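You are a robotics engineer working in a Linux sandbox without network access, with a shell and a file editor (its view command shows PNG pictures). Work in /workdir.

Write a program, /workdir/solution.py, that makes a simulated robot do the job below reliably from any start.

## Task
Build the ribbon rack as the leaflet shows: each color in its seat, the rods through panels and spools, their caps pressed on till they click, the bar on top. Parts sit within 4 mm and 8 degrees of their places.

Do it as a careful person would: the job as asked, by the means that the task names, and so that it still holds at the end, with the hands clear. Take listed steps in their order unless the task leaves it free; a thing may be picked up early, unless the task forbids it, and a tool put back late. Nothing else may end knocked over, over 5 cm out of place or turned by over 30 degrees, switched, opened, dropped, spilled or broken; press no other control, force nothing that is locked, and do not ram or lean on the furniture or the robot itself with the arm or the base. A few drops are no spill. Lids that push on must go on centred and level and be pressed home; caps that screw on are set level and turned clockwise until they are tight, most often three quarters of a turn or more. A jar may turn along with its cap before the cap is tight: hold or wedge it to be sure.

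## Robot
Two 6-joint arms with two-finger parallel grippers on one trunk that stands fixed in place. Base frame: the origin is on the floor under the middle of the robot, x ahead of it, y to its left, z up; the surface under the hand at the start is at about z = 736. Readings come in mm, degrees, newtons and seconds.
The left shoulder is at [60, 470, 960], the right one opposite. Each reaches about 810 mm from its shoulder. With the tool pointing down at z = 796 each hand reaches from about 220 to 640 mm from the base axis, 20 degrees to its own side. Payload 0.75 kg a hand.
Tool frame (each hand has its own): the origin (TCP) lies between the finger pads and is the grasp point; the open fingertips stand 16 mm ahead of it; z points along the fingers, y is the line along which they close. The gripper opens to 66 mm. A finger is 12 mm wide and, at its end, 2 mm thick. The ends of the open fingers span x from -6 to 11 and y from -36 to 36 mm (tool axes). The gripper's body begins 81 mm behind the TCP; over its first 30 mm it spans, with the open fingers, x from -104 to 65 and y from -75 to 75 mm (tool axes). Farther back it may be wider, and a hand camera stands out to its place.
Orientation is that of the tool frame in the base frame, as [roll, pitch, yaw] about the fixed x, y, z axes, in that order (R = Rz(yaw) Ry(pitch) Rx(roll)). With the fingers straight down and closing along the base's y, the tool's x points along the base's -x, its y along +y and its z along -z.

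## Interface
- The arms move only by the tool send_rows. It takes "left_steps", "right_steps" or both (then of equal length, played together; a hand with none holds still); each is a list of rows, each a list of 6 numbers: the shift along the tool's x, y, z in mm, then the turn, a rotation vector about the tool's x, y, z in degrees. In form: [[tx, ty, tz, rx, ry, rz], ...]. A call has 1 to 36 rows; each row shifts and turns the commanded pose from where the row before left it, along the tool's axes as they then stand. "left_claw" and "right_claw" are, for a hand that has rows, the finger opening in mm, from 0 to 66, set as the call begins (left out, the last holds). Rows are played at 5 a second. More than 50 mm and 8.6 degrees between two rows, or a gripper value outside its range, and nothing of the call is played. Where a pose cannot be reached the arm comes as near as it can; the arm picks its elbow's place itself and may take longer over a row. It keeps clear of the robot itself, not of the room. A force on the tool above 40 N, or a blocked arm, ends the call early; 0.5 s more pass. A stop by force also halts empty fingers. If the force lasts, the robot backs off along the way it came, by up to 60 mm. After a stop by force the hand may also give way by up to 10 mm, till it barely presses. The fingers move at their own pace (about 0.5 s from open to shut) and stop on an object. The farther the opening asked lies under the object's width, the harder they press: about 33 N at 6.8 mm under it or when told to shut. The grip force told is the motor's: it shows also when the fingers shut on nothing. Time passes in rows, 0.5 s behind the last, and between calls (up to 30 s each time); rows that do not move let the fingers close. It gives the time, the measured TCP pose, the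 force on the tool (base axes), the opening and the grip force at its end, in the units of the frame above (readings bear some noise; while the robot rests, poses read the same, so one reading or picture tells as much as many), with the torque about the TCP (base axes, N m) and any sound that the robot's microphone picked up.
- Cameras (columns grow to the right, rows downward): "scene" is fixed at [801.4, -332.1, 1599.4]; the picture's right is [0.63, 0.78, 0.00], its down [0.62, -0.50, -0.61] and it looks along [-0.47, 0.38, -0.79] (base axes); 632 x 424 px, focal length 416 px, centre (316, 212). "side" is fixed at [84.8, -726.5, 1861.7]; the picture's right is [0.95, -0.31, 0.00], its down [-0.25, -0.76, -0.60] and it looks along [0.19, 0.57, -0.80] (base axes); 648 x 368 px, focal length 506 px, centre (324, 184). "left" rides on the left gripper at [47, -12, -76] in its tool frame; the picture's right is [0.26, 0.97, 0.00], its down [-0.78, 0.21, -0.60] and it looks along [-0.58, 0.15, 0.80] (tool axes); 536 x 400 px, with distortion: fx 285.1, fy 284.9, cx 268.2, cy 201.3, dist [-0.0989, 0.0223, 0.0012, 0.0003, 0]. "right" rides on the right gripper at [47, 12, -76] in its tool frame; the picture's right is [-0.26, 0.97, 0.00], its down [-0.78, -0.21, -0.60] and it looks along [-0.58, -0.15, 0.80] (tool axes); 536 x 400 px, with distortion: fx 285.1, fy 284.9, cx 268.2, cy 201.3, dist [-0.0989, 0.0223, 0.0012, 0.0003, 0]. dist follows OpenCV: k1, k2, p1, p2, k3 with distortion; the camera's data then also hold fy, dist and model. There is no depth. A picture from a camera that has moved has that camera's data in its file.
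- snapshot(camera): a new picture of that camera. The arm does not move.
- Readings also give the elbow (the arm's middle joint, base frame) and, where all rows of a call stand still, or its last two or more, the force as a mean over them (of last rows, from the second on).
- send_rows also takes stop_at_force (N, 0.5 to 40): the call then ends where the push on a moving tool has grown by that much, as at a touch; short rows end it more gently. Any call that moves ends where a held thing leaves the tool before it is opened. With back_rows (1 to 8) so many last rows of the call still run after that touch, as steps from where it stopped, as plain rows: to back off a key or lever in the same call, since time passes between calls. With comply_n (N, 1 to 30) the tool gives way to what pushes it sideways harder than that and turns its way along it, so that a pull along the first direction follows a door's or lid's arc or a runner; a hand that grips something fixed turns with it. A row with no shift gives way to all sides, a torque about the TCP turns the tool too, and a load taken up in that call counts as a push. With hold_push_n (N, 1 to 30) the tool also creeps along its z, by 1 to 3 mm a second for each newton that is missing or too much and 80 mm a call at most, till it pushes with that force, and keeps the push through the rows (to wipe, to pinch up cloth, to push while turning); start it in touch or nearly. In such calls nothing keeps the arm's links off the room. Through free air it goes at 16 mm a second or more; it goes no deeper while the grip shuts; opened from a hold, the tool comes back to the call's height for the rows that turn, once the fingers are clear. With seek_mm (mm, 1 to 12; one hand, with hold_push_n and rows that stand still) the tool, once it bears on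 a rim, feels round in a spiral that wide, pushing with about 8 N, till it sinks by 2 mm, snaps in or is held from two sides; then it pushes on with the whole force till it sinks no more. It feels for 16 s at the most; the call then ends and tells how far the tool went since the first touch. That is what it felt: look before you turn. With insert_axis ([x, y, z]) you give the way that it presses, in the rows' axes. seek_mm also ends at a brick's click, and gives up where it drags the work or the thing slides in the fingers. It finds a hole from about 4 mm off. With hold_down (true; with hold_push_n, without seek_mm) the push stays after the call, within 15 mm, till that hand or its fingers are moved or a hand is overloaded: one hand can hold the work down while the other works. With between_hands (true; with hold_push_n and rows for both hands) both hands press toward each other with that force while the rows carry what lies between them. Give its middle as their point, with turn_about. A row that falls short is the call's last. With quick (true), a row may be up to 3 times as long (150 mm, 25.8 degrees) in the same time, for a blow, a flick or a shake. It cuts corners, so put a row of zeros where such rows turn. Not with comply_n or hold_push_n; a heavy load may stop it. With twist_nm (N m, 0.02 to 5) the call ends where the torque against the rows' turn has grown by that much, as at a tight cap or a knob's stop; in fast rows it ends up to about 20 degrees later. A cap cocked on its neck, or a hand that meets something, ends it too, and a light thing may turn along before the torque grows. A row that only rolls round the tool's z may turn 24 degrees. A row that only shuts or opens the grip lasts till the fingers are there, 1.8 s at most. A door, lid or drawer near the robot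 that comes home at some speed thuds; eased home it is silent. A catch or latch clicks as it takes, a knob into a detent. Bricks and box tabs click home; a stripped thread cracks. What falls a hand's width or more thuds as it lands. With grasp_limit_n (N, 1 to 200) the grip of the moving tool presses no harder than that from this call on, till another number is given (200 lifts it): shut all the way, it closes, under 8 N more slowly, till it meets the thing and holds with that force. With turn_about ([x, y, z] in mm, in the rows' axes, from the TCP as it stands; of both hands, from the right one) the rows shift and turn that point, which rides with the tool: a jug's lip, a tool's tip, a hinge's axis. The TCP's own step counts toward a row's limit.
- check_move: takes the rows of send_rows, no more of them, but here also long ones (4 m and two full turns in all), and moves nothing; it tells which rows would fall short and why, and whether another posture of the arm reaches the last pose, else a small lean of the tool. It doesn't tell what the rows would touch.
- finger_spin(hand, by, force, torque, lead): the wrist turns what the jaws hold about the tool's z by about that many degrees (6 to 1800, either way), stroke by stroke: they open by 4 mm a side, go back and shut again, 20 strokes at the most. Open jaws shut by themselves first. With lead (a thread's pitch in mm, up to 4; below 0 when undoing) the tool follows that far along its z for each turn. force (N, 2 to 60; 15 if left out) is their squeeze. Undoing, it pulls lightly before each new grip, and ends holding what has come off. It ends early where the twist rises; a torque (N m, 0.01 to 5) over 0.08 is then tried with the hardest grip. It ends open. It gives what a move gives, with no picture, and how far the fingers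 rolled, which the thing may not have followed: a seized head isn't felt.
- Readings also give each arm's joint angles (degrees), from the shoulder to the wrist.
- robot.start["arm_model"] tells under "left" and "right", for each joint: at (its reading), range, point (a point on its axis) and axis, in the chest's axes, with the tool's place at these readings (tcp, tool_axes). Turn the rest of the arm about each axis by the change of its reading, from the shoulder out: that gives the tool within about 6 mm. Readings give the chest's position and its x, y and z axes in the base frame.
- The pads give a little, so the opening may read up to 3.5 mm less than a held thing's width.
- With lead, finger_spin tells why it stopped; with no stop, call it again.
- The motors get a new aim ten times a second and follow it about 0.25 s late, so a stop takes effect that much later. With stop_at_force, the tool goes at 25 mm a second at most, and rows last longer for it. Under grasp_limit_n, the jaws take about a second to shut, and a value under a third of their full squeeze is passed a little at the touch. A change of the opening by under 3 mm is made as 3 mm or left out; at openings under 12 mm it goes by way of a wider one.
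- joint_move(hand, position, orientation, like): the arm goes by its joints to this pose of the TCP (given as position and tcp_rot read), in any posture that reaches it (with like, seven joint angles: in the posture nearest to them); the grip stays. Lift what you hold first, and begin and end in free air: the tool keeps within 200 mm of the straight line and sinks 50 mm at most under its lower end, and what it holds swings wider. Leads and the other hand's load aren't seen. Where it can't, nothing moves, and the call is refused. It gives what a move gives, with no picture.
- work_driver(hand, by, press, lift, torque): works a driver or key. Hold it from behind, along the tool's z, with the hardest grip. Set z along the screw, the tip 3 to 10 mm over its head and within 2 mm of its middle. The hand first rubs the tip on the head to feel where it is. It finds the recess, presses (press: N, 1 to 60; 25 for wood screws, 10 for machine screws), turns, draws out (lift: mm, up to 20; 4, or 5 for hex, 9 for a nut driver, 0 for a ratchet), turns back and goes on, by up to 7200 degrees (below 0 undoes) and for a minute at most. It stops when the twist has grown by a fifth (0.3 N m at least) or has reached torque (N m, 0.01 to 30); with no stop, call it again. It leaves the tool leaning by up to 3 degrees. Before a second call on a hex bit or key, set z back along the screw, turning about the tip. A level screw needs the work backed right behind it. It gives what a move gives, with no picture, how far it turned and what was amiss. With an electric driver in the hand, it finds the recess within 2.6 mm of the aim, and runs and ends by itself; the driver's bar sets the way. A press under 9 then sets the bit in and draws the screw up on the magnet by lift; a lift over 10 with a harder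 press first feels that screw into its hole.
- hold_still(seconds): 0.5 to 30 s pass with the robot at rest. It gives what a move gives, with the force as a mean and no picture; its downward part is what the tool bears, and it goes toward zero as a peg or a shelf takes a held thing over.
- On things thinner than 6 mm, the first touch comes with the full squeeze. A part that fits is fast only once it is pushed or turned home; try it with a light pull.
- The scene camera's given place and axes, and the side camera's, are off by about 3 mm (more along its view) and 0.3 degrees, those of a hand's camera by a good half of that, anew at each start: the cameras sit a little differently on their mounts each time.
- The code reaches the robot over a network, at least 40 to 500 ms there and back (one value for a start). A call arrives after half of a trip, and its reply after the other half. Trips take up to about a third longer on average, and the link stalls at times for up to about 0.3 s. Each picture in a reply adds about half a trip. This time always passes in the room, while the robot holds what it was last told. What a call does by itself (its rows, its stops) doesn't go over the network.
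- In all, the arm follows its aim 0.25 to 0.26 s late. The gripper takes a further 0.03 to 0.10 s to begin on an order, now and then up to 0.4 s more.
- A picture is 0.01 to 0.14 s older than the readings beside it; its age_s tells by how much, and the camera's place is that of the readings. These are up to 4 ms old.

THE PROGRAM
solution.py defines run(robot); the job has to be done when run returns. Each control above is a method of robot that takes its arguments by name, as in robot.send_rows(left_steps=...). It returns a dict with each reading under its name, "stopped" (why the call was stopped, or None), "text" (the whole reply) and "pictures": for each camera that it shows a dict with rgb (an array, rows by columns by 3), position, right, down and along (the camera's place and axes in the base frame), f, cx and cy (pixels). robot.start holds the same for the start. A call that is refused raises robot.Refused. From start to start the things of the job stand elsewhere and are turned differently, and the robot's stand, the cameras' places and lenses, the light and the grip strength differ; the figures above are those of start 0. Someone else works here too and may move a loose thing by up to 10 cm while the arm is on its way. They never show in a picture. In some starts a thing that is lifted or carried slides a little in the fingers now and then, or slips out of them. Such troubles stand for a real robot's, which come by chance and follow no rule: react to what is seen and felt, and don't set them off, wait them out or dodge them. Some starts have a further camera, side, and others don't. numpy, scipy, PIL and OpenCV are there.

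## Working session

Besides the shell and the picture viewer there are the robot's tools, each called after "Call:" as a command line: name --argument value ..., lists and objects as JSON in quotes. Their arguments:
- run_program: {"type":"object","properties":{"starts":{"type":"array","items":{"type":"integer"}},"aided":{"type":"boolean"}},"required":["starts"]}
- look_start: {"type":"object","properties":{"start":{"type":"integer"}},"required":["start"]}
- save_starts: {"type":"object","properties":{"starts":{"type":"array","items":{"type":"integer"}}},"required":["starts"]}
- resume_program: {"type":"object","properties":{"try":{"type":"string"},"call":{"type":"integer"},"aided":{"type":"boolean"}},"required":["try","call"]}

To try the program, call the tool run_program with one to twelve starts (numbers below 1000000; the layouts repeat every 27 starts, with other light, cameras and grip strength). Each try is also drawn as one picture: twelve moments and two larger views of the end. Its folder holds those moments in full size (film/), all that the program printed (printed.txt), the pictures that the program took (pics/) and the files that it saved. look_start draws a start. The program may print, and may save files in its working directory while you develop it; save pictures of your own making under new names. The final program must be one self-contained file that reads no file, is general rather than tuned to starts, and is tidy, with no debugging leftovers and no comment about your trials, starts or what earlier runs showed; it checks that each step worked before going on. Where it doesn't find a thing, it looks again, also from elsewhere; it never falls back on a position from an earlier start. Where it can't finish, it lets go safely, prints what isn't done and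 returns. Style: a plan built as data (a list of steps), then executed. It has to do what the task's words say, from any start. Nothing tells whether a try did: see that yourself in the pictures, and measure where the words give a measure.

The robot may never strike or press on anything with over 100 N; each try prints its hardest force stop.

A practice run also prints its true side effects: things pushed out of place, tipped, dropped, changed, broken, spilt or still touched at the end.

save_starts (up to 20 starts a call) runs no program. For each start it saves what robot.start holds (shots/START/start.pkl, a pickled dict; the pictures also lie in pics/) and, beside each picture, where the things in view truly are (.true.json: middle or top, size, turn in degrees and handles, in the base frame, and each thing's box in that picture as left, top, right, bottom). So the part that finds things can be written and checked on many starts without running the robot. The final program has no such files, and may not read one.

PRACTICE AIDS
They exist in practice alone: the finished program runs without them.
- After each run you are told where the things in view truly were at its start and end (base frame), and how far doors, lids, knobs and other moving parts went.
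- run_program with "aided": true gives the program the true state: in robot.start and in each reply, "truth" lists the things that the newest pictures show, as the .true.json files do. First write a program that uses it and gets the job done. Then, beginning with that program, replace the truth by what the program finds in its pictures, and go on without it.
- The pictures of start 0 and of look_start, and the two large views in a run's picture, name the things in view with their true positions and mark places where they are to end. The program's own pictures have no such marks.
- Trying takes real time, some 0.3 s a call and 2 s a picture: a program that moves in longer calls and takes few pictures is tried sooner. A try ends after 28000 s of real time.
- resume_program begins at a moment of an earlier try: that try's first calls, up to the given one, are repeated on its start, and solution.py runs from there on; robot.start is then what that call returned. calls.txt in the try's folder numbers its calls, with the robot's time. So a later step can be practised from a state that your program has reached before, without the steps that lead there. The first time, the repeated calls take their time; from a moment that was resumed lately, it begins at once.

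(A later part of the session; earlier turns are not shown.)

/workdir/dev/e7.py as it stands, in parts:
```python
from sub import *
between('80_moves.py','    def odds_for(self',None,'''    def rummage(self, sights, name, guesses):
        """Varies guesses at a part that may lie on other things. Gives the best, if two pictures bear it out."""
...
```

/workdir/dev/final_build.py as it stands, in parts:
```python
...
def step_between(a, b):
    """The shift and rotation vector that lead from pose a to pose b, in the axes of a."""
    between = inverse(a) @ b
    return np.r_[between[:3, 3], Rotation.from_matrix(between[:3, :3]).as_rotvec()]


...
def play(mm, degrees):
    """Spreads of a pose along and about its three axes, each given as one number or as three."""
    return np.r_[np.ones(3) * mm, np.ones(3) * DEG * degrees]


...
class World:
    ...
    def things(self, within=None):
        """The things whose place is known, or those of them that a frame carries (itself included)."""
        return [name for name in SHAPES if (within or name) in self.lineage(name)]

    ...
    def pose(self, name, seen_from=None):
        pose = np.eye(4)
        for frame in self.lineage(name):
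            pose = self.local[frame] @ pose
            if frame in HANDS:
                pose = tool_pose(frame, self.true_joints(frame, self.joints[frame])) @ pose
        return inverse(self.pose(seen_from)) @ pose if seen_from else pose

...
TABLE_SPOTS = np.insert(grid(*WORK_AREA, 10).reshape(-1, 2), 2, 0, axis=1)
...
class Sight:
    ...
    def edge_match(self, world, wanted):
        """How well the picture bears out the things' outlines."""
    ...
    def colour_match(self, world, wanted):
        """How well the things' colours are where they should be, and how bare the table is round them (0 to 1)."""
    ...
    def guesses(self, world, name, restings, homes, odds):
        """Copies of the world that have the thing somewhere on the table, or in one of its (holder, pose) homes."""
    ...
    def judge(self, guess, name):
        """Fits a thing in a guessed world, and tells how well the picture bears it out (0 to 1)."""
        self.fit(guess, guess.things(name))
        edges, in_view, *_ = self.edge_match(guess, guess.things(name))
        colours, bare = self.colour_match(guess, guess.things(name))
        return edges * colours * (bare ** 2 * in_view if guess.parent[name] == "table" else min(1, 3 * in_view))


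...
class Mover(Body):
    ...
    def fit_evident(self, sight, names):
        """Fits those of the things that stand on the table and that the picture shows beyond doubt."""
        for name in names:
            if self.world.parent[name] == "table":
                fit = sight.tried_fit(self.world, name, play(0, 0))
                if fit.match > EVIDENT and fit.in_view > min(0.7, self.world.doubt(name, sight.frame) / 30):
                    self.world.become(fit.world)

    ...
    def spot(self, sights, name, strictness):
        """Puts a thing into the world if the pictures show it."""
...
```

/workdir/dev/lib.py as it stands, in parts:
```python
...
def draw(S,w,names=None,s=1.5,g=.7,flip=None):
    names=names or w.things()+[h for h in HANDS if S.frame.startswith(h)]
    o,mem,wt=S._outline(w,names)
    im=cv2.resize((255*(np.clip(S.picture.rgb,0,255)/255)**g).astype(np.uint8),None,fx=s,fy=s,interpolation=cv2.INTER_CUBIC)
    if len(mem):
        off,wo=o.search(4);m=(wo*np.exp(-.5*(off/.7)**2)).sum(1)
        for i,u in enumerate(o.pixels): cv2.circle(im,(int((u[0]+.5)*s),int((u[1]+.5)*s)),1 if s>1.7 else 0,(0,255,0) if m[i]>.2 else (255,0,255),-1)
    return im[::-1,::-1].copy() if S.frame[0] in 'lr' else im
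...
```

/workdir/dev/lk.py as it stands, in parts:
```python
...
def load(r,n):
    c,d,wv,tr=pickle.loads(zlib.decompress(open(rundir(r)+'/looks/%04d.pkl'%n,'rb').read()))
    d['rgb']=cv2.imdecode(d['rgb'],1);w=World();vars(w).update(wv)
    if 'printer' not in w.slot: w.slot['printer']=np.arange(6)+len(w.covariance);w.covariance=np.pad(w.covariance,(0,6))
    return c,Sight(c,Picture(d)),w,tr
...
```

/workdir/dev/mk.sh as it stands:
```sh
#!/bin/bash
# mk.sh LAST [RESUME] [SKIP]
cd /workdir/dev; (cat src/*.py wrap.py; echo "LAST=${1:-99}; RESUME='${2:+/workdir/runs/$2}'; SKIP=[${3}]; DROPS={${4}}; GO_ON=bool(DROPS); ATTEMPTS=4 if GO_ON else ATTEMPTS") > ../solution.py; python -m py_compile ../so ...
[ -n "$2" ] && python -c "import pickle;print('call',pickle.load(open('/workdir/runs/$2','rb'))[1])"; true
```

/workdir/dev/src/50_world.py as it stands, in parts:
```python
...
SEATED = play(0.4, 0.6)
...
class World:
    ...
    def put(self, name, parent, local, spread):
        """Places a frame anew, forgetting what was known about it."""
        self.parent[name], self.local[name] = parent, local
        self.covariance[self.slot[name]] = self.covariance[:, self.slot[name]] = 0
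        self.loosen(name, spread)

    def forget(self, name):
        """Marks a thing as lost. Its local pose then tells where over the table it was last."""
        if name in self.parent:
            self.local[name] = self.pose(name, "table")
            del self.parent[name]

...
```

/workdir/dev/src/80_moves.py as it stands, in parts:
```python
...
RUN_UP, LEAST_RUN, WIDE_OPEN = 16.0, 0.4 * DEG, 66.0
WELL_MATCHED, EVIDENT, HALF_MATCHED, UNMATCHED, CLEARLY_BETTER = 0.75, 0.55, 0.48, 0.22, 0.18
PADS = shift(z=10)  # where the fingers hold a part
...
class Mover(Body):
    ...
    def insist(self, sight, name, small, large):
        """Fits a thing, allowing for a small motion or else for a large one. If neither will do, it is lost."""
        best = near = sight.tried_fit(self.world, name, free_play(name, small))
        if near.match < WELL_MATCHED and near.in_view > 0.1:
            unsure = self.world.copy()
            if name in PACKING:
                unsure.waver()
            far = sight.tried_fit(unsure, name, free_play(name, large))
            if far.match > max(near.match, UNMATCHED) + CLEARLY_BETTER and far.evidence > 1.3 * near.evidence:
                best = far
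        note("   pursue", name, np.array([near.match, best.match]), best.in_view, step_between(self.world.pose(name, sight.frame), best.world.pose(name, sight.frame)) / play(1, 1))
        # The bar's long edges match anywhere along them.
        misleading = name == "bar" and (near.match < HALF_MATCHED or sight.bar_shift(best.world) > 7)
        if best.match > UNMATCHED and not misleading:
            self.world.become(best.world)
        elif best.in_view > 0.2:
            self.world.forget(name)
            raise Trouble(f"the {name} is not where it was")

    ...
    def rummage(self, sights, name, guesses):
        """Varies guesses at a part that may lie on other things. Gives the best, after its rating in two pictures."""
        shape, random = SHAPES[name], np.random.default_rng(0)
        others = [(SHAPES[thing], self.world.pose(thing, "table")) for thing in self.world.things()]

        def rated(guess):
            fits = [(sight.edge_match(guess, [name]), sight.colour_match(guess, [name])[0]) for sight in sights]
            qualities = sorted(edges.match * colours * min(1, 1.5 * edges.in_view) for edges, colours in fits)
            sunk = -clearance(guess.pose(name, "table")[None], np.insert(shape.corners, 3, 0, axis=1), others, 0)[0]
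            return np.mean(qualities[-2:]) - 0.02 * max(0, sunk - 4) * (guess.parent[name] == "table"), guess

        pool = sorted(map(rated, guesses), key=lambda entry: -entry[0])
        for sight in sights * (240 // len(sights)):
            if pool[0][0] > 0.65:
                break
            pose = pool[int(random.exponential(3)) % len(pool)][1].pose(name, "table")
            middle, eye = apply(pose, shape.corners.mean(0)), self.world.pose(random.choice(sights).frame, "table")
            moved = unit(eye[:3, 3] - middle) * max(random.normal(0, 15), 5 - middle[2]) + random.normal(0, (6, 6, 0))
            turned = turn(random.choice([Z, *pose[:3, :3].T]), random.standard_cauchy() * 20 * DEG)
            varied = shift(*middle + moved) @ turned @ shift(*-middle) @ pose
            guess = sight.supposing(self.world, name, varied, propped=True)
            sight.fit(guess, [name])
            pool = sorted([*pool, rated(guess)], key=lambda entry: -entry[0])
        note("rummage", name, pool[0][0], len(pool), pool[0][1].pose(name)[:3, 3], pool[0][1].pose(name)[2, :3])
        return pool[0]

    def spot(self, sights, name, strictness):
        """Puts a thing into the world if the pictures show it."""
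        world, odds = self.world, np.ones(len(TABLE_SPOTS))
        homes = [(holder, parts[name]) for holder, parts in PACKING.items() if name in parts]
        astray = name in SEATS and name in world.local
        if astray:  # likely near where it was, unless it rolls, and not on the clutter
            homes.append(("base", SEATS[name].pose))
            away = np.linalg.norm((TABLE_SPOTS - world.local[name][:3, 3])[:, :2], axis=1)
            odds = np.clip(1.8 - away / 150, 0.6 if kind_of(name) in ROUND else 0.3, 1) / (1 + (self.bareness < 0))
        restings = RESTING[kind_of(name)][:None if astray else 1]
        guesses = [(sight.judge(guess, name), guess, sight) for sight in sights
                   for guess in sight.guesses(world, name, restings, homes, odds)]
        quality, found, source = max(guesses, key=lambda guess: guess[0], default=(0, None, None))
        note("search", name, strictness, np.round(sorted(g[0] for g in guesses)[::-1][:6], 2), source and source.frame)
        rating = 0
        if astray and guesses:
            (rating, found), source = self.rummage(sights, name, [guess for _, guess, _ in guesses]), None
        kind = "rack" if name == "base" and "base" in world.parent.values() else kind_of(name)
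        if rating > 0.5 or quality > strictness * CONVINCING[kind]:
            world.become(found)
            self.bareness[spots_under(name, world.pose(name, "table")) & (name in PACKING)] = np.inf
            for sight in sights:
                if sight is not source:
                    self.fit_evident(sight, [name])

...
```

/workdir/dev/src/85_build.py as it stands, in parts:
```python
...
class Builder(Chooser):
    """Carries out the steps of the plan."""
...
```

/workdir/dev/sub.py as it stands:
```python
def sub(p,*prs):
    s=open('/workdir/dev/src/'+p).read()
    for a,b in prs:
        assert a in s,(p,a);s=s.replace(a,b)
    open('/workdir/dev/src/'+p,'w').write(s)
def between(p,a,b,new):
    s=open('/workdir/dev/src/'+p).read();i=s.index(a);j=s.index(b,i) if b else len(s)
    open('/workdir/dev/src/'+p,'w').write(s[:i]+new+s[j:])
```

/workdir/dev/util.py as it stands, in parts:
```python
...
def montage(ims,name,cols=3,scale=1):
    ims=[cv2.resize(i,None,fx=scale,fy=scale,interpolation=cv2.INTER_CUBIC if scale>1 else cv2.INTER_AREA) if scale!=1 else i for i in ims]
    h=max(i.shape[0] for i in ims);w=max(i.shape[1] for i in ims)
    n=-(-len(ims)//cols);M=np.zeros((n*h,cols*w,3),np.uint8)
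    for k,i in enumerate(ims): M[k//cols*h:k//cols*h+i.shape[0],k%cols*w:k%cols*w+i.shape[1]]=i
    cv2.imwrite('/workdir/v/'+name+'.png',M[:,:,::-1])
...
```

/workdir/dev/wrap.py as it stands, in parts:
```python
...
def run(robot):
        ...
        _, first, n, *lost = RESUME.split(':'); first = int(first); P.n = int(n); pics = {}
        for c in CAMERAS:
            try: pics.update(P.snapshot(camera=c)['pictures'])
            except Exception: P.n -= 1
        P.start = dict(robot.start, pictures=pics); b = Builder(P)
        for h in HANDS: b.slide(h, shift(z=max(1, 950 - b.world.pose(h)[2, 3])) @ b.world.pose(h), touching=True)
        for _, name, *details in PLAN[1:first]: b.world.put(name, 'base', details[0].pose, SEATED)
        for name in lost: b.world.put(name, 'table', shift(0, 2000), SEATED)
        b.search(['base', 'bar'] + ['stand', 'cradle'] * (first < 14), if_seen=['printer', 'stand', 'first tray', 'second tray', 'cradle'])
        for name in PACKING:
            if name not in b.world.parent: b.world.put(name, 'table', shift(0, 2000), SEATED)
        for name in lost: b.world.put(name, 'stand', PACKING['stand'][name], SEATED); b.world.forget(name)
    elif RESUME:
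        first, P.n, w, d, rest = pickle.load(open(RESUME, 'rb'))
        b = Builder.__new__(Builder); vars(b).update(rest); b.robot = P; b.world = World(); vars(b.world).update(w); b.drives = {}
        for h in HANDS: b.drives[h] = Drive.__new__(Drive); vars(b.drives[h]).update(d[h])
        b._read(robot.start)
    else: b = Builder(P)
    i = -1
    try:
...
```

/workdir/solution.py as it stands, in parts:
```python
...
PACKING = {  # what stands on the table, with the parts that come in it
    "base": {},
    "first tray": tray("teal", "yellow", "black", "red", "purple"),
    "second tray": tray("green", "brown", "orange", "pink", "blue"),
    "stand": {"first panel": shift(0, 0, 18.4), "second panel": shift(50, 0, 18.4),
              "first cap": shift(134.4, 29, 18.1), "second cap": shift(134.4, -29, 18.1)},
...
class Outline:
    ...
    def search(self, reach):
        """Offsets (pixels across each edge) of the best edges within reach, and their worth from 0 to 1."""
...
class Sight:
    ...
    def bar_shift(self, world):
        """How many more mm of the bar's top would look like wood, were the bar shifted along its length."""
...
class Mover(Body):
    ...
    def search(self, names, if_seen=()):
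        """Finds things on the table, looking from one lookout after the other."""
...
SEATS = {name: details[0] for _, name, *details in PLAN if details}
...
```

```bash
cd /workdir/dev; python - <<'E'
s=open('wrap.py').read()
s=s.replace("b.search(['base', 'bar'] + ","b.search(['base'] + ['bar'] * ('bar' not in lost) + ")
s=s.replace("for name in lost: b.world.put(name, 'stand', PACKING['stand'][name], SEATED); b.world.forget(name)","for name in lost: b.world.put(name, *(('base', SEATS[name].pose) if name == 'bar' else ('stand', PACKING['stand'][name])), SEATED); b.world.forget(name)")
open('wrap.py','w').write(s)
E
./mk.sh 99 "fresh:17:728:bar" 2>&1 | tail -1; echo "ATTEMPTS=3" >> ../solution.py; tail -2 ../solution.py; cat src/50_world.py
```

```text
FileNotFoundError: [Errno 2] No such file or directory: '/workdir/runs/fresh:17:728:bar'
LAST=99; RESUME='/workdir/runs/fresh:17:728:bar'; SKIP=[]; DROPS={}; GO_ON=bool(DROPS); ATTEMPTS=4 if GO_ON else ATTEMPTS
ATTEMPTS=3
# ---------------------------------------------------------------------------------------------------
# What is known about the room

def play(mm, degrees):
    """Spreads of a pose along and about its three axes, each given as one number or as three."""
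    return np.r_[np.ones(3) * mm, np.ones(3) * DEG * degrees]


CAMERAS = ("left", "right", "scene", "side")
TABLE_HEIGHT = 740.0
ARM_ERROR = np.array([1.3, 1.3, 1.3, 3.5, 3, 3.5, 0.15, 0.2]) * DEG  # joints' zeros; sag per N m of two joints
SEATED = play(0.4, 0.6)
HAND_SLACK, HAND_RATTLE = play(1.2, 0.35), play(0.35, 0.12)


class World:
    """A tree of frames with one Kalman filter over all of them and over the errors of both arms."""

    def __init__(self):
        names = ["table", *HANDS, *(f"{camera} camera" for camera in CAMERAS), *SHAPES]
        self.slot = {name: np.arange(6) + 6 * number for number, name in enumerate(names)}
        self.arm_slot = {hand: np.arange(8) + 6 * len(names) + 8 * number for number, hand in enumerate(HANDS)}
        self.covariance = np.diag(np.r_[np.zeros(6 * len(names)), ARM_ERROR, ARM_ERROR] ** 2)
        self.arm_error = {hand: np.zeros(8) for hand in HANDS}
        self.parent, self.local, self.joints, self.opening = {}, {}, {}, {}
        self.put("table", None, shift(z=TABLE_HEIGHT), play((0, 0, 10), 0))
        for hand in HANDS:
            self.put(hand, None, np.eye(4), HAND_SLACK)
        for holder, parts in PACKING.items():
            for part, pose in parts.items():
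                self.put(part, holder, pose, SEATED)

    def copy(self):
        return copy.deepcopy(self)

    def become(self, other):
        vars(self).update(vars(other.copy()))

    def put(self, name, parent, local, spread):
        """Places a frame anew, forgetting what was known about it."""
        self.parent[name], self.local[name] = parent, local
        self.covariance[self.slot[name]] = self.covariance[:, self.slot[name]] = 0
        self.loosen(name, spread)

    def forget(self, name):
        """Marks a thing as lost. Its local pose then tells where over the table it was last."""
        if name in self.parent:
            self.local[name] = self.pose(name, "table")
            del self.parent[name]

    def swap(self, one, another):
        """Lets two parts of the same shape trade their names."""
        for table in (self.slot, self.parent, self.local):
            table[one], table[another] = table[another], table[one]

    def loosen(self, name, spread, about=np.eye(4)):
        """Allows for a motion of that spread, in the axes of a pose that is given in the frame."""
        root = adjoint(about) * spread
        self.covariance[np.ix_(self.slot[name], self.slot[name])] += root @ root.T

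    def jostle(self, name, mm):
        """Allows for a thing on the table having been pushed by about so much."""
        if self.parent.get(name) == "table":
            level = inverse(self.local[name]) @ shift(*self.local[name][:3, 3])
            self.loosen(name, play((mm, mm, 0), (0, 0, 0.6 * mm)), level)

    def waver(self):
        """Allows for some of the fits so far having been wrong."""
        self.loosen("table", play((0, 0, 1), 0))
        for name in SHAPES:
            self.jostle(name, 4)
        for slot in self.arm_slot.values():
            self.covariance[slot, slot] += (ARM_ERROR / 4) ** 2

    def lineage(self, name):
        """The frame and those that carry it; empty if its place is not known."""
        line = []
        while name in self.parent:
            line.append(name)
            name = self.parent[name]
        return line if name is None else []

    def things(self, within=None):
        """The things whose place is known, or those of them that a frame carries (itself included)."""
        return [name for name in SHAPES if (within or name) in self.lineage(name)]

    def shape(self, name):
        return finger_shape(round(self.opening[name], 1)) if name in HANDS else SHAPES[name]

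    def _error_terms(self, hand, joints):
        return np.c_[np.eye(6), np.diag(gravity_torques(hand, joints))[:, 1:3]]

    def true_joints(self, hand, readings):
        return readings + self._error_terms(hand, readings) @ self.arm_error[hand]

    def readings_for(self, hand, pose):
        """The joint readings at which the tool truly has that pose."""
        true = joints_for(hand, pose @ inverse(self.local[hand]))
        readings = true.copy()
        for _ in range(2):
            readings += true - self.true_joints(hand, readings)
        return readings

    def pose(self, name, seen_from=None):
        pose = np.eye(4)
        for frame in self.lineage(name):
            pose = self.local[frame] @ pose
            if frame in HANDS:
                pose = tool_pose(frame, self.true_joints(frame, self.joints[frame])) @ pose
        return inverse(self.pose(seen_from)) @ pose if seen_from else pose

    def slopes(self, name):
        """How the frame moves in the base frame with each of the filter's unknowns."""
        slopes = np.zeros((6, len(self.covariance)))
        for frame in self.lineage(name):
            slopes[:, self.slot[frame]] = adjoint(self.pose(frame))
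            if frame in HANDS:
                twists = joint_twists(frame, self.true_joints(frame, self.joints[frame]))
                slopes[:, self.arm_slot[frame]] = twists @ self._error_terms(frame, self.joints[frame])
        return slopes

    def _relative_slopes(self, name, other):
        return adjoint(inverse(self.pose(name))) @ (self.slopes(name) - self.slopes(other))

    def doubt(self, name, other):
        """The spread in mm of a frame's place as seen from another."""
        slopes = self._relative_slopes(name, other)[:3]
        return np.sqrt(np.trace(slopes @ self.covariance @ slopes.T))

    def _redefine(self, name, rows):
        change = np.eye(len(self.covariance))
        change[self.slot[name]] = rows
        self.covariance = change @ self.covariance @ change.T

    def hand_over(self, name, parent, symmetry=np.eye(4)):
        """From now on the thing moves with that parent. Its frame may be turned by one of its symmetries."""
        self._redefine(name, adjoint(inverse(symmetry)) @ self._relative_slopes(name, parent))
        self.local[name] = self.pose(name, parent) @ symmetry
        self.parent[name] = parent

    def read_arm(self, hand, joints, opening):
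        """Takes new readings. The farther the arm went, the less of the hand's known slack still holds."""
        way = np.linalg.norm(joints - self.joints.get(hand, joints))
        self.joints[hand], self.opening[hand] = joints, opening
        if way > 0.25 * DEG:
            kept = np.exp(-way / (60 * DEG))
            self._redefine(hand, kept * np.eye(len(self.covariance))[self.slot[hand]])
            self.local[hand] = from_step(kept * step_between(np.eye(4), self.local[hand]))
            self.loosen(hand, np.sqrt((1 - kept ** 2) * HAND_SLACK ** 2 + HAND_RATTLE ** 2))

    def correct(self, step):
        for name in self.local:
            self.local[name] = self.local[name] @ from_step(step[self.slot[name]])
        for hand in HANDS:
            self.arm_error[hand] = self.arm_error[hand] + step[self.arm_slot[hand]]

    def modes(self, slopes):
        """Independent changes of the unknowns, each of one spread, that span what those slopes can show."""
        values, vectors = np.linalg.eigh(slopes @ self.covariance @ slopes.T)
        shown = values > 1e-5
        return self.covariance @ slopes.T @ vectors[:, shown] / np.sqrt(values[shown])

    def learn(self, modes, information):
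        eye = np.eye(len(information))
        self.covariance = self.covariance - modes @ (eye - np.linalg.inv(eye + information)) @ modes.T

    def tie(self, name, other, pose, spread):
        """Takes in that the frame has that pose in the other one, to within that spread."""
        slopes = self._relative_slopes(name, other) / spread[:, None]
        modes = self.modes(slopes)
        pull = slopes @ modes
        miss = step_between(self.pose(name, other), pose) / spread
        self.correct(modes @ np.linalg.solve(np.eye(modes.shape[1]) + pull.T @ pull, pull.T @ miss))
        self.learn(modes, pull.T @ pull)
```

Call:
resume_program --try "064_start156" --call 728 --aided true

```text
start 156: the program ran to its end; ended at 1540 s after 73 calls; force stops 0; side effects: none; picture: runs/071_start156/film.png
truly, at the start (base frame, mm): oak rack base middle [509.0, 64.0, 757.0], turned -81.0 degrees; red ribbon spool middle [293.0, 72.0, 770.0], turned -171.0 degrees; orange ribbon spool middle [413.0, -178.0, 770.0], turned -173.0 degrees; yellow ribbon spool middle [277.0, 175.0, 770.0], turned -171.0 degrees; green ribbon spool middle [400.0, -75.0, 770.0], turned -173.0 degrees; blue ribbon spool middle [426.0, -281.0, 770.0], turned -173.0 degrees; purple ribbon spool middle [301.0, 20.0, 770.0], turned -171.0 degrees; pink ribbon spool middle [419.0, -229.0, 770.0], turned -173.0 degrees; teal ribbon spool middle [269.0, 226.0, 770.0], turned -171.0 degrees; brown ribbon spool middle [406.0, -126.0, 770.0], turned -173.0 degrees; black ribbon spool middle [285.0, 123.0, 770.0], turned -171.0 degrees; white end panel middle [538.0, -108.0, 794.0], turned -60.0 degrees; white end panel middle [564.0, -151.0, 794.0], turned -60.0 degrees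; wooden rod middle [501.0, 366.0, 761.0], turned -175.0 degrees; wooden rod middle [553.0, 370.0, 761.0], turned -175.0 degrees; oak tie bar middle [386.0, 274.0, 750.0], turned -117.0 degrees
truly, at the end (base frame, mm): oak rack base middle [522.0, 48.0, 757.0], turned -80.0 degrees; red ribbon spool middle [478.0, 94.0, 782.0], turned 10.0 degrees; orange ribbon spool middle [482.0, 68.0, 782.0], turned -171.0 degrees; yellow ribbon spool middle [486.0, 42.0, 782.0], turned -170.0 degrees; green ribbon spool middle [491.0, 16.0, 782.0], turned -170.0 degrees; blue ribbon spool middle [495.0, -10.0, 782.0], turned 10.0 degrees; purple ribbon spool middle [548.0, 106.0, 782.0], turned -170.0 degrees; pink ribbon spool middle [553.0, 80.0, 782.0], turned -170.0 degrees; teal ribbon spool middle [556.0, 54.0, 782.0], turned 10.0 degrees; brown ribbon spool middle [562.0, 29.0, 782.0], turned -170.0 degrees; black ribbon spool middle [565.0, 3.0, 782.0], turned 10.0 degrees; white end panel middle [509.0, 122.0, 794.0], turned -80.0 degrees; white end panel middle [535.0, -26.0, 794.0], turned 100.0 degrees; oak tie bar middle [526.0, 49.0, 838.0], turned -77.0 degrees; teal rod cap middle [573.0, -35.0, 782.0], turned 10.0 degrees; teal rod cap middle [503.0, -47.0, 782.0], turned -170.0 degrees
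Trouble with the bar: the bar is not where it was
Trouble with the bar: the bar is not where it was
Trouble with the bar: the bar is not where it was
step 17 <run_path>.Trouble: the bar is not in its place after 3 attempts
```

```bash
cd /workdir; grep -v " mv " runs/071_start156/log.txt | cut -c1-200 | tail -50; ls runs/071_start156/looks | tr '\n' ' '; ls dev/*.py | tr '\n' ' '
```

```text
[742] search base 1 [0.38 0.14 0.03 0.01 0.   0.  ] scene camera
[742] search printer 1 [0.7  0.2  0.12 0.1  0.05 0.04] side camera
[742] search stand 1 [0.74 0.54 0.25 0.22 0.18 0.18] side camera
[742] search first tray 1 [0.69 0.67 0.62 0.61 0.42 0.39] scene camera
[742] search second tray 1 [0.49 0.48 0.45 0.42 0.39 0.39] scene camera
[742] search cradle 1 [0.87 0.85 0.83 0.82 0.16 0.15] left camera
[754] STEP 17 set_in ['bar'] real 54 t 1369.00
[760] search bar 1 [0.54 0.5  0.02 0.02 0.02 0.01] scene camera
[760] rummage bar 0.44 259 [515.95  55.12 816.77] [ 0.28 -0.26  0.92]
[760] choice 1.17 left base [ 0.   0.  79.6] lean 16.00
[763]    pursue bar [0.22 0.57] 0.70 [-3.05  7.29  4.45  5.21  3.74 -7.72]
[763] TROUBLE the bar is not where it was
[775] search bar 1 [0.57 0.51 0.03 0.01 0.01 0.01] scene camera
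[775] rummage bar 0.43 259 [520.37  59.76 832.77] [ 0.52 -0.24  0.82]
[775] choice 2.07 left base [ 0.   0.  79.6] lean 16.00
[778]    pursue bar [0.09 0.09] 0.64 [ 0.34 -2.36 -5.28 -0.49 -0.86  0.06]
[778] TROUBLE the bar is not where it was
[790] search bar 1 [0.54 0.51 0.03 0.03 0.01 0.01] scene camera
[790] rummage bar 0.43 258 [513.02  62.49 811.42] [ 0.24 -0.25  0.94]
[790] choice 2.33 left base [ 0.   0.  79.6] lean 24.00
[793]    pursue bar [0.28 0.66] 0.62 [ 5.5   6.54  9.47  8.74  3.23 -5.81]
[793] TROUBLE the bar is not where it was
[799] Traceback (most recent call last):
  File "solution.py", line 2193, in run
    try: b.carry_out(action, *details)
         ~~~~~~~~~~~^^^^^^^^^^^^^^^^^^
  File "solution.py", line 2078, in carry_out
    raise Trouble(f"the {name} is not in its place after {ATTEMPTS} attempts")
<run_path>.Trouble: the bar is not in its place after 3 attempts

[801] END real 248
0739.pkl 0740.pkl 0741.pkl 0742.pkl 0745.pkl 0746.pkl 0747.pkl 0748.pkl 0751.pkl 0752.pkl 0753.pkl 0754.pkl 0757.pkl 0758.pkl 0759.pkl 0760.pkl 0763.pkl 0772.pkl 0773.pkl 0774.pkl 0775.pkl 0778.pkl 0787.pkl 0788.pkl 0789.pkl 0790.pkl 0793.pkl dev/a5.py dev/a6.py dev/armfit.py dev/ba.py dev/check063.py dev/e1.py dev/e2.py dev/e3.py dev/e4.py dev/e5.py dev/e6.py dev/e7.py dev/e8.py dev/e9.py dev/edges.py dev/endsheet.py dev/exp_bar.py dev/f1.py dev/f2.py dev/f3.py dev/f4.py dev/f5.py dev/final_build.py dev/fing.py dev/kin.py dev/kp.py dev/kp2.py dev/lib.py dev/lk.py dev/meas0.py dev/mkck.py dev/o2.py dev/o3.py dev/o4.py dev/o5.py dev/o6.py dev/old_choose_handover.py dev/old_reach_handover.py dev/old_skills.py dev/ortho.py dev/pm.py dev/probe.py dev/q1.py dev/q2.py dev/q2b.py dev/q3.py dev/q4.py dev/q5.py dev/q6.py dev/q7.py dev/q8.py dev/q9.py dev/seq.py dev/sheet2.py dev/sheet3.py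 dev/snaps.py dev/solution_063.py dev/stands.py dev/sub.py dev/t_aw.py dev/t_bar.py dev/t_bar3.py dev/t_bar4.py dev/t_barcost.py dev/t_barcost2.py dev/t_bare.py dev/t_cal.py dev/t_cap.py dev/t_col.py dev/t_colour.py dev/t_dim.py dev/t_entry.py dev/t_fallen.py dev/t_find.py dev/t_find2.py dev/t_fit.py dev/t_h.py dev/t_handy.py dev/t_held.py dev/t_hp.py dev/t_hp2.py dev/t_hp3.py dev/t_judge.py dev/t_knob.py dev/t_knob2.py dev/t_len.py dev/t_len2.py dev/t_len3.py dev/t_len4.py dev/t_lo.py dev/t_mask.py dev/t_p2.py dev/t_plan.py dev/t_rod.py dev/t_rum.py dev/t_rum2.py dev/t_rum3.py dev/t_s4.py dev/t_sc.py dev/t_search.py dev/t_side.py dev/t_slide.py dev/t_sq.py dev/t_top.py dev/t_v.py dev/t_v2.py dev/t_ws.py dev/util.py dev/wrap.py dev/x1.py dev/x2.py dev/x3.py dev/x4.py dev/x5.py dev/x6.py dev/x_common.py dev/zm.py 
```

```bash
cd /workdir/dev; cat lk.py; cat t_rum3.py; cat util.py | head -60
```

```text
"""lk.py run n1 n2 ... : overlay after refit (suffix p = prior)"""
from lib import *
import zlib,os
def rundir(r): return sorted(glob.glob(f'/workdir/runs/{r}*'))[0]
def load(r,n):
    c,d,wv,tr=pickle.loads(zlib.decompress(open(rundir(r)+'/looks/%04d.pkl'%n,'rb').read()))
    d['rgb']=cv2.imdecode(d['rgb'],1);w=World();vars(w).update(wv)
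    if 'printer' not in w.slot: w.slot['printer']=np.arange(6)+len(w.covariance);w.covariance=np.pad(w.covariance,(0,6))
    return c,Sight(c,Picture(d)),w,tr
def numbers(r): return sorted(int(f[:4]) for f in os.listdir(rundir(r)+'/looks'))
def relook(c,S,w,focus='base'):
    b=Builder.__new__(Builder);b.world=w;b.snapshot=lambda c:S;b.look(c,focus);return b
if __name__=='__main__':
    r=sys.argv[1];N=numbers(r);ims=[];A=sys.argv[2:];sc=2 if len(A)==1 else 1.5 if len(A)<=2 else 1 if len(A)<=6 else .8
    for a in A:
        n=min(N,key=lambda k:abs(k-int(a.rstrip('pr'))));c,S,w,tr=load(r,n)
        if a[-1] not in 'pr': relook(c,S,w)
        im=draw(S,w,s=sc,names=[c if c in HANDS else 'left'] if a[-1]=='r' else None);cv2.putText(im,str(n),(5,20),0,.6,(255,255,0),2);ims.append(im)
    montage(ims,'a',min(len(A),3 if len(A)<=6 else 4))
from t_rum2 import *
b,S=setup(304);w=b.world;w.put('first panel','table',pickle.load(open('/tmp/pp1.pkl','rb')),SEATED)
for H in (FALLEN_HANDLING['panel'],HANDLING['panel']):
    try:
        h,a=b.best_hold(HANDS,'first panel',H);T=w.pose('first panel')@a;print(h,T[:3,3],T[:3,2])
    except Trouble as e: print(e)
import json,pickle,numpy as np
def truth(s):
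    T={}
    for c in ['scene','side','left','right']:
        try: d=json.load(open(f'/workdir/shots/{s}/pics/000_{c}.true.json'))
        except Exception: continue
        for t in d['things']:
            T.setdefault((t['name'],tuple(t['centre'])),t)
    return list(T.values())
def start(s): return pickle.load(open(f'/workdir/shots/{s}/start.pkl','rb'))
import cv2,glob
def lastrun(n=-1): return sorted(glob.glob('/workdir/runs/*'),key=lambda p:(int(p.split('/')[-1].split('_')[0]),p))[n]
def montage(ims,name,cols=3,scale=1):
    ims=[cv2.resize(i,None,fx=scale,fy=scale,interpolation=cv2.INTER_CUBIC if scale>1 else cv2.INTER_AREA) if scale!=1 else i for i in ims]
    h=max(i.shape[0] for i in ims);w=max(i.shape[1] for i in ims)
    n=-(-len(ims)//cols);M=np.zeros((n*h,cols*w,3),np.uint8)
    for k,i in enumerate(ims): M[k//cols*h:k//cols*h+i.shape[0],k%cols*w:k%cols*w+i.shape[1]]=i
    cv2.imwrite('/workdir/v/'+name+'.png',M[:,:,::-1])
def crop(rgb,x0,y0,w,h,s=4,flip=True,g=0.7,tick=20):
    im=rgb[::-1,::-1] if flip else rgb
    im=(255*(im[y0:y0+h,x0:x0+w]/255)**g).astype(np.uint8)
    im=cv2.resize(im,None,fx=s,fy=s,interpolation=cv2.INTER_CUBIC)
    for x in range(-(-x0//tick)*tick,x0+w,tick):
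        X=int((x-x0+.5)*s);cv2.line(im,(X,0),(X,6),(0,255,255));cv2.putText(im,str(x),(X-12,18),0,0.4,(0,255,255))
    for y in range(-(-y0//tick)*tick,y0+h,tick):
        Y=int((y-y0+.5)*s);cv2.line(im,(0,Y),(6,Y),(0,255,255));cv2.putText(im,str(y),(8,Y+4),0,0.4,(0,255,255))
    return im

def plot(series,w=880,h=190,grid=1.0,title=''):
    im=np.full((h,w,3),255,np.uint8);lo=min(np.nanmin(s) for s in series);hi=max(np.nanmax(s) for s in series)+1e-9
    Yp=lambda v:(h-6-(np.asarray(v)-lo)/(hi-lo)*(h-12))
    for g in np.arange(np.ceil(lo/grid),hi/grid)*grid:
        cv2.line(im,(0,int(Yp(g))),(w,int(Yp(g))),(215,215,215));cv2.putText(im,'%g'%round(g,3),(0,int(Yp(g))),0,.35,(0,0,0))
    for s,c in zip(series,[(0,0,255),(255,0,0),(0,160,0),(200,0,200),(0,0,0),(200,150,0)]):
        p=np.c_[np.linspace(25,w-4,len(s)),Yp(s)];cv2.polylines(im,[(p*16).astype(np.int32)],False,c,1,cv2.LINE_AA,4)
    cv2.putText(im,title,(40,12),0,.45,(0,0,0));cv2.rectangle(im,(0,0),(w-1,h-1),(0,0,0));return im
```

```bash
cd /workdir/dev; export OMP_NUM_THREADS=1 OPENBLAS_NUM_THREADS=1; cat > t_ear.py <<'E'
from lk import *
import lib
lib.note=lambda *a:print(*a)
def setup(r,n):
    L=[load(r,k) for k in range(n-3,n+1)]
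    b=Builder.__new__(Builder);b.world=L[-1][2];b.bareness=np.zeros(len(TABLE_SPOTS));S=[l[1] for l in L]
    for s in S: b.fit_evident(s,b.world.things())
    return b,S
if __name__=='__main__':
  for n in (760,775,790):
    b,S=setup('071',n);w=b.world;name='bar'
    for s in S:
        for g in s.guesses(w,name,[],[('base',SEATS[name].pose)],None):
            q=s.judge(g,name)
            fits=[(x.edge_match(g,[name]),x.colour_match(g,[name])[0]) for x in S]
            print(s.frame,round(q,2),step_between(SEATS[name].pose,g.local[name])/play(1,1),[(round(e.match,2),round(e.in_view,2),round(float(c),2)) for e,c in fits].__repr__().replace('np.float64',''))
    b.spot(S,name,1);print(w.parent[name],step_between(SEATS[name].pose,w.pose(name,'base'))/play(1,1))
  montage([draw(s,w,s=1.5) for s in S],'a',2)
E
python t_ear.py
```

```text
side camera 0.01 [-0.   -0.01 -0.    0.    0.   -0.01] [((0.15), 0.77, 0.07), ((0.63), 0.9, 0.81), (0, 0, 0.0), (0, 0, 0.0)]
side camera 0.01 [-0.15 -0.09  0.05 -0.21 -0.44 -0.04] [((0.11), 0.76, 0.07), ((0.62), 0.88, 0.8), (0, 0, 0.0), (0, 0, 0.0)]
scene camera 0.5 [-0.    0.03 -0.01 -0.07  0.03  0.08] [((0.14), 0.77, 0.07), ((0.62), 0.89, 0.8), (0, 0, 0.0), (0, 0, 0.0)]
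scene camera 0.53 [-0.19  0.61 -0.36 -2.08  0.17  1.52] [((0.1), 0.77, 0.07), ((0.63), 0.88, 0.85), (0, 0, 0.0), (0, 0, 0.0)]
right camera 0.0 [0. 0. 0. 0. 0. 0.] [((0.15), 0.77, 0.07), ((0.63), 0.9, 0.81), (0, 0, 0.0), (0, 0, 0.0)]
right camera 0.0 [0. 0. 0. 0. 0. 0.] [((0.15), 0.77, 0.07), ((0.63), 0.9, 0.81), (0, 0, 0.0), (0, 0, 0.0)]
left camera 0.0 [0. 0. 0. 0. 0. 0.] [((0.15), 0.77, 0.07), ((0.63), 0.9, 0.81), (0, 0, 0.0), (0, 0, 0.0)]
left camera 0.0 [0. 0. 0. 0. 0. 0.] [((0.15), 0.77, 0.07), ((0.63), 0.9, 0.81), (0, 0, 0.0), (0, 0, 0.0)]
search bar 1 [0.53 0.5  0.02 0.02 0.01 0.01] scene camera
rummage bar 0.3911739363442591 259 [525.18  40.67 839.59] [ 0.27 -0.31  0.91]
table [  9.84   2.27  18.94 -17.44 -16.82   3.92]
side camera 0.01 [-0.   -0.01 -0.01  0.    0.01 -0.03] [((0.16), 0.77, 0.06), ((0.65), 0.89, 0.8), (0, 0, 0.0), (0, 0, 0.0)]
side camera 0.01 [-0.09 -0.3  -0.16  0.18  0.35 -0.83] [((0.16), 0.76, 0.06), ((0.57), 0.89, 0.78), (0, 0, 0.0), (0, 0, 0.0)]
scene camera 0.51 [-0.    0.04 -0.02 -0.07  0.02  0.04] [((0.16), 0.77, 0.06), ((0.63), 0.89, 0.81), (0, 0, 0.0), (0, 0, 0.0)]
scene camera 0.57 [-0.12  0.39 -0.27 -2.79  0.18  1.69] [((0.13), 0.75, 0.07), ((0.68), 0.88, 0.84), (0, 0, 0.0), (0, 0, 0.0)]
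right camera 0.0 [0. 0. 0. 0. 0. 0.] [((0.16), 0.77, 0.06), ((0.65), 0.9, 0.8), (0, 0, 0.0), (0, 0, 0.0)]
right camera 0.0 [0. 0. 0. 0. 0. 0.] [((0.16), 0.77, 0.06), ((0.65), 0.9, 0.8), (0, 0, 0.0), (0, 0, 0.0)]
left camera 0.0 [0. 0. 0. 0. 0. 0.] [((0.16), 0.77, 0.06), ((0.65), 0.9, 0.8), (0, 0, 0.0), (0, 0, 0.0)]
left camera 0.0 [0. 0. 0. 0. 0. 0.] [((0.16), 0.77, 0.06), ((0.65), 0.9, 0.8), (0, 0, 0.0), (0, 0, 0.0)]
search bar 1 [0.57 0.51 0.01 0.01 0.01 0.01] scene camera
rummage bar 0.4344647102673095 260 [523.9   40.21 833.26] [ 0.32 -0.24  0.92]
table [  8.69   0.8   12.11 -14.37 -18.98   4.85]
side camera 0.01 [-0.   -0.01 -0.    0.    0.02 -0.03] [((0.18), 0.77, 0.06), ((0.65), 0.89, 0.8), (0, 0, 0.0), (0, 0, 0.0)]
side camera 0.01 [-0.22 -0.42 -0.14  0.34  1.34 -1.06] [((0.21), 0.77, 0.06), ((0.58), 0.89, 0.78), (0, 0, 0.0), (0, 0, 0.0)]
scene camera 0.51 [ 0.    0.04 -0.02 -0.07  0.02  0.05] [((0.17), 0.77, 0.06), ((0.64), 0.89, 0.81), (0, 0, 0.0), (0, 0, 0.0)]
scene camera 0.54 [ 0.07  0.53 -0.45 -2.33  0.31  1.6 ] [((0.14), 0.75, 0.07), ((0.64), 0.9, 0.84), (0, 0, 0.0), (0, 0, 0.0)]
right camera 0.0 [0. 0. 0. 0. 0. 0.] [((0.17), 0.77, 0.06), ((0.65), 0.89, 0.8), (0, 0, 0.0), (0, 0, 0.0)]
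right camera 0.0 [0. 0. 0. 0. 0. 0.] [((0.17), 0.77, 0.06), ((0.65), 0.89, 0.8), (0, 0, 0.0), (0, 0, 0.0)]
left camera 0.0 [0. 0. 0. 0. 0. 0.] [((0.17), 0.77, 0.06), ((0.65), 0.89, 0.8), (0, 0, 0.0), (0, 0, 0.0)]
left camera 0.0 [0. 0. 0. 0. 0. 0.] [((0.17), 0.77, 0.06), ((0.65), 0.89, 0.8), (0, 0, 0.0), (0, 0, 0.0)]
search bar 1 [0.54 0.51 0.01 0.01 0.01 0.01] scene camera
rummage bar 0.4462006641039383 260 [514.72  70.88 818.97] [ 0.53 -0.26  0.81]
table [-21.84  -4.45  -1.1  -15.33 -33.57   6.65]
```

View /workdir/v/a.png

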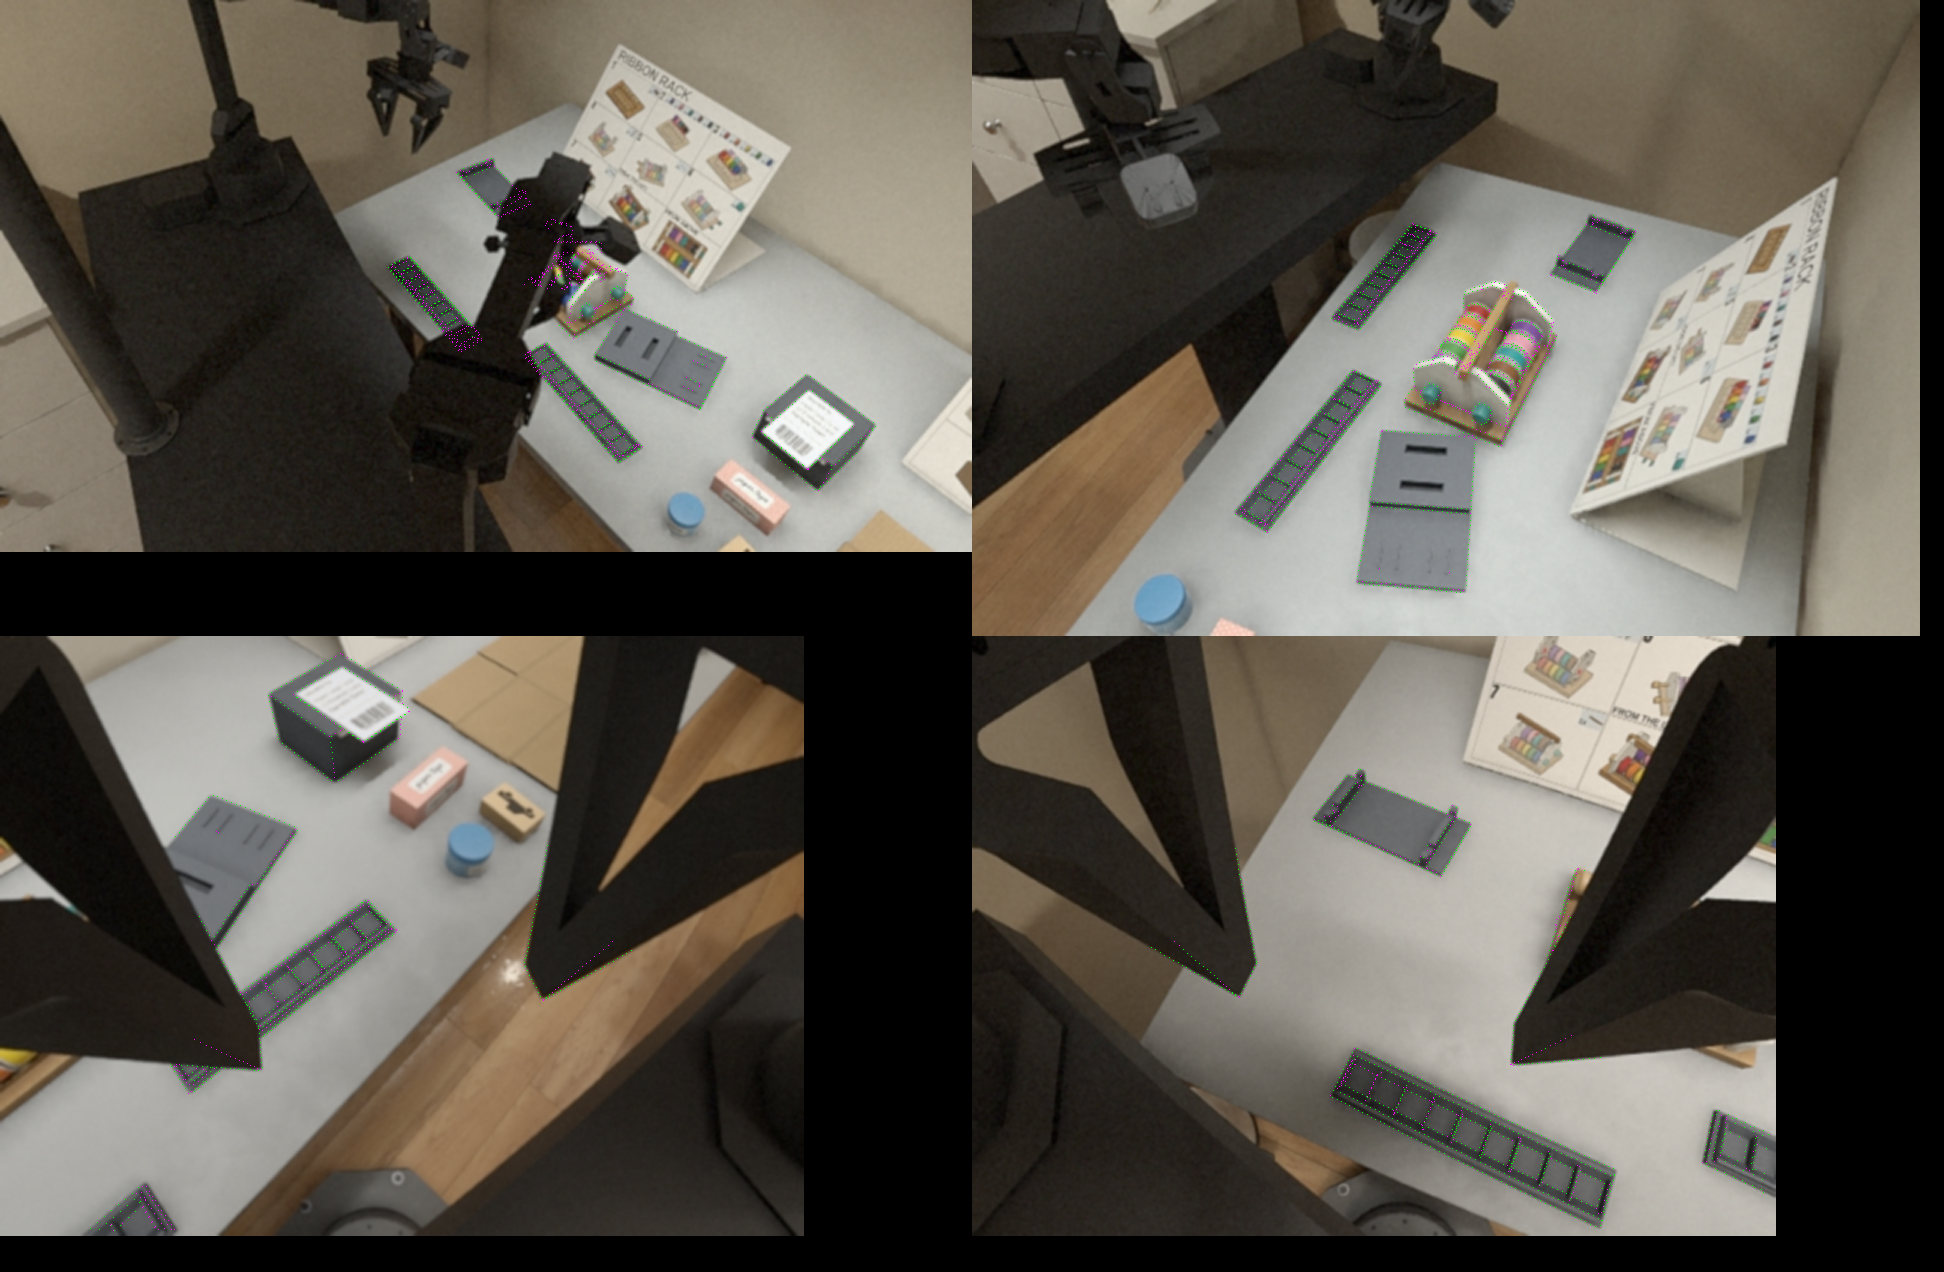

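```bash
cd /workdir/dev; export OMP_NUM_THREADS=1 OPENBLAS_NUM_THREADS=1; PYTHONPATH=. python - <<'E'
from sub import *
sub('80_moves.py',('''        misleading = name == "bar" and (near.match < HALF_MATCHED or sight.bar_shift(best.world) > 7)
''','''        trusted = near if self.world.parent[name] == "table" else best
        misleading = name == "bar" and (trusted.match < HALF_MATCHED or sight.bar_shift(best.world) > 7)
'''),
('''        pool = sorted(map(rated, guesses), key=lambda entry: -entry[0])
        for sight in''','''        pool = unvaried = sorted(map(rated, guesses), key=lambda entry: -entry[0])
        for sight in'''),
('''        return pool[0]
''','''        return pool[0] if pool[0][0] > CONFIRMED else unvaried[0]
'''),
('if rating > 0.5 or quality','if rating > CONFIRMED or quality'),
('''WELL_MATCHED, EVIDENT, HALF_MATCHED, UNMATCHED, CLEARLY_BETTER = 0.75, 0.55, 0.48, 0.22, 0.18''',
 '''WELL_MATCHED, EVIDENT, CONFIRMED, HALF_MATCHED, UNMATCHED, CLEARLY_BETTER = 0.75, 0.55, 0.5, 0.48, 0.22, 0.18'''))
E
./mk.sh 99 "fresh:17:728:bar" 2>&1 | tail -1; echo "ATTEMPTS=5" >> ../solution.py
```

```text
FileNotFoundError: [Errno 2] No such file or directory: '/workdir/runs/fresh:17:728:bar'
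```

Call:
resume_program --try "064_start156" --call 728 --aided true

```text
start 156: the program ran to its end; ended at 1469 s after 69 calls; force stops 0; side effects: none; picture: runs/072_start156/film.png
truly, at the start (base frame, mm): oak rack base middle [509.0, 64.0, 757.0], turned -81.0 degrees; red ribbon spool middle [293.0, 72.0, 770.0], turned -171.0 degrees; orange ribbon spool middle [413.0, -178.0, 770.0], turned -173.0 degrees; yellow ribbon spool middle [277.0, 175.0, 770.0], turned -171.0 degrees; green ribbon spool middle [400.0, -75.0, 770.0], turned -173.0 degrees; blue ribbon spool middle [426.0, -281.0, 770.0], turned -173.0 degrees; purple ribbon spool middle [301.0, 20.0, 770.0], turned -171.0 degrees; pink ribbon spool middle [419.0, -229.0, 770.0], turned -173.0 degrees; teal ribbon spool middle [269.0, 226.0, 770.0], turned -171.0 degrees; brown ribbon spool middle [406.0, -126.0, 770.0], turned -173.0 degrees; black ribbon spool middle [285.0, 123.0, 770.0], turned -171.0 degrees; white end panel middle [538.0, -108.0, 794.0], turned -60.0 degrees; white end panel middle [564.0, -151.0, 794.0], turned -60.0 degrees; wooden rod middle [501.0, 366.0, 761.0], turned -175.0 degrees; wooden rod middle [553.0, 370.0, 761.0], turned -175.0 degrees; oak tie bar middle [386.0, 274.0, 750.0], turned -117.0 degrees
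truly, at the end (base frame, mm): oak rack base middle [522.0, 48.0, 757.0], turned -80.0 degrees; red ribbon spool middle [478.0, 94.0, 782.0], turned 10.0 degrees; orange ribbon spool middle [482.0, 68.0, 782.0], turned -170.0 degrees; yellow ribbon spool middle [486.0, 42.0, 782.0], turned -170.0 degrees; green ribbon spool middle [491.0, 16.0, 782.0], turned -170.0 degrees; blue ribbon spool middle [495.0, -10.0, 782.0], turned 10.0 degrees; purple ribbon spool middle [548.0, 106.0, 782.0], turned -170.0 degrees; pink ribbon spool middle [553.0, 80.0, 782.0], turned -170.0 degrees; teal ribbon spool middle [556.0, 54.0, 782.0], turned 10.0 degrees; brown ribbon spool middle [562.0, 29.0, 782.0], turned -170.0 degrees; black ribbon spool middle [565.0, 3.0, 782.0], turned 10.0 degrees; white end panel middle [509.0, 122.0, 794.0], turned -81.0 degrees; white end panel middle [534.0, -27.0, 794.0], turned 99.0 degrees; oak tie bar middle [521.0, 48.0, 830.0], turned -81.0 degrees; teal rod cap middle [572.0, -36.0, 782.0], turned 10.0 degrees; teal rod cap middle [502.0, -47.0, 782.0], turned -171.0 degrees
```

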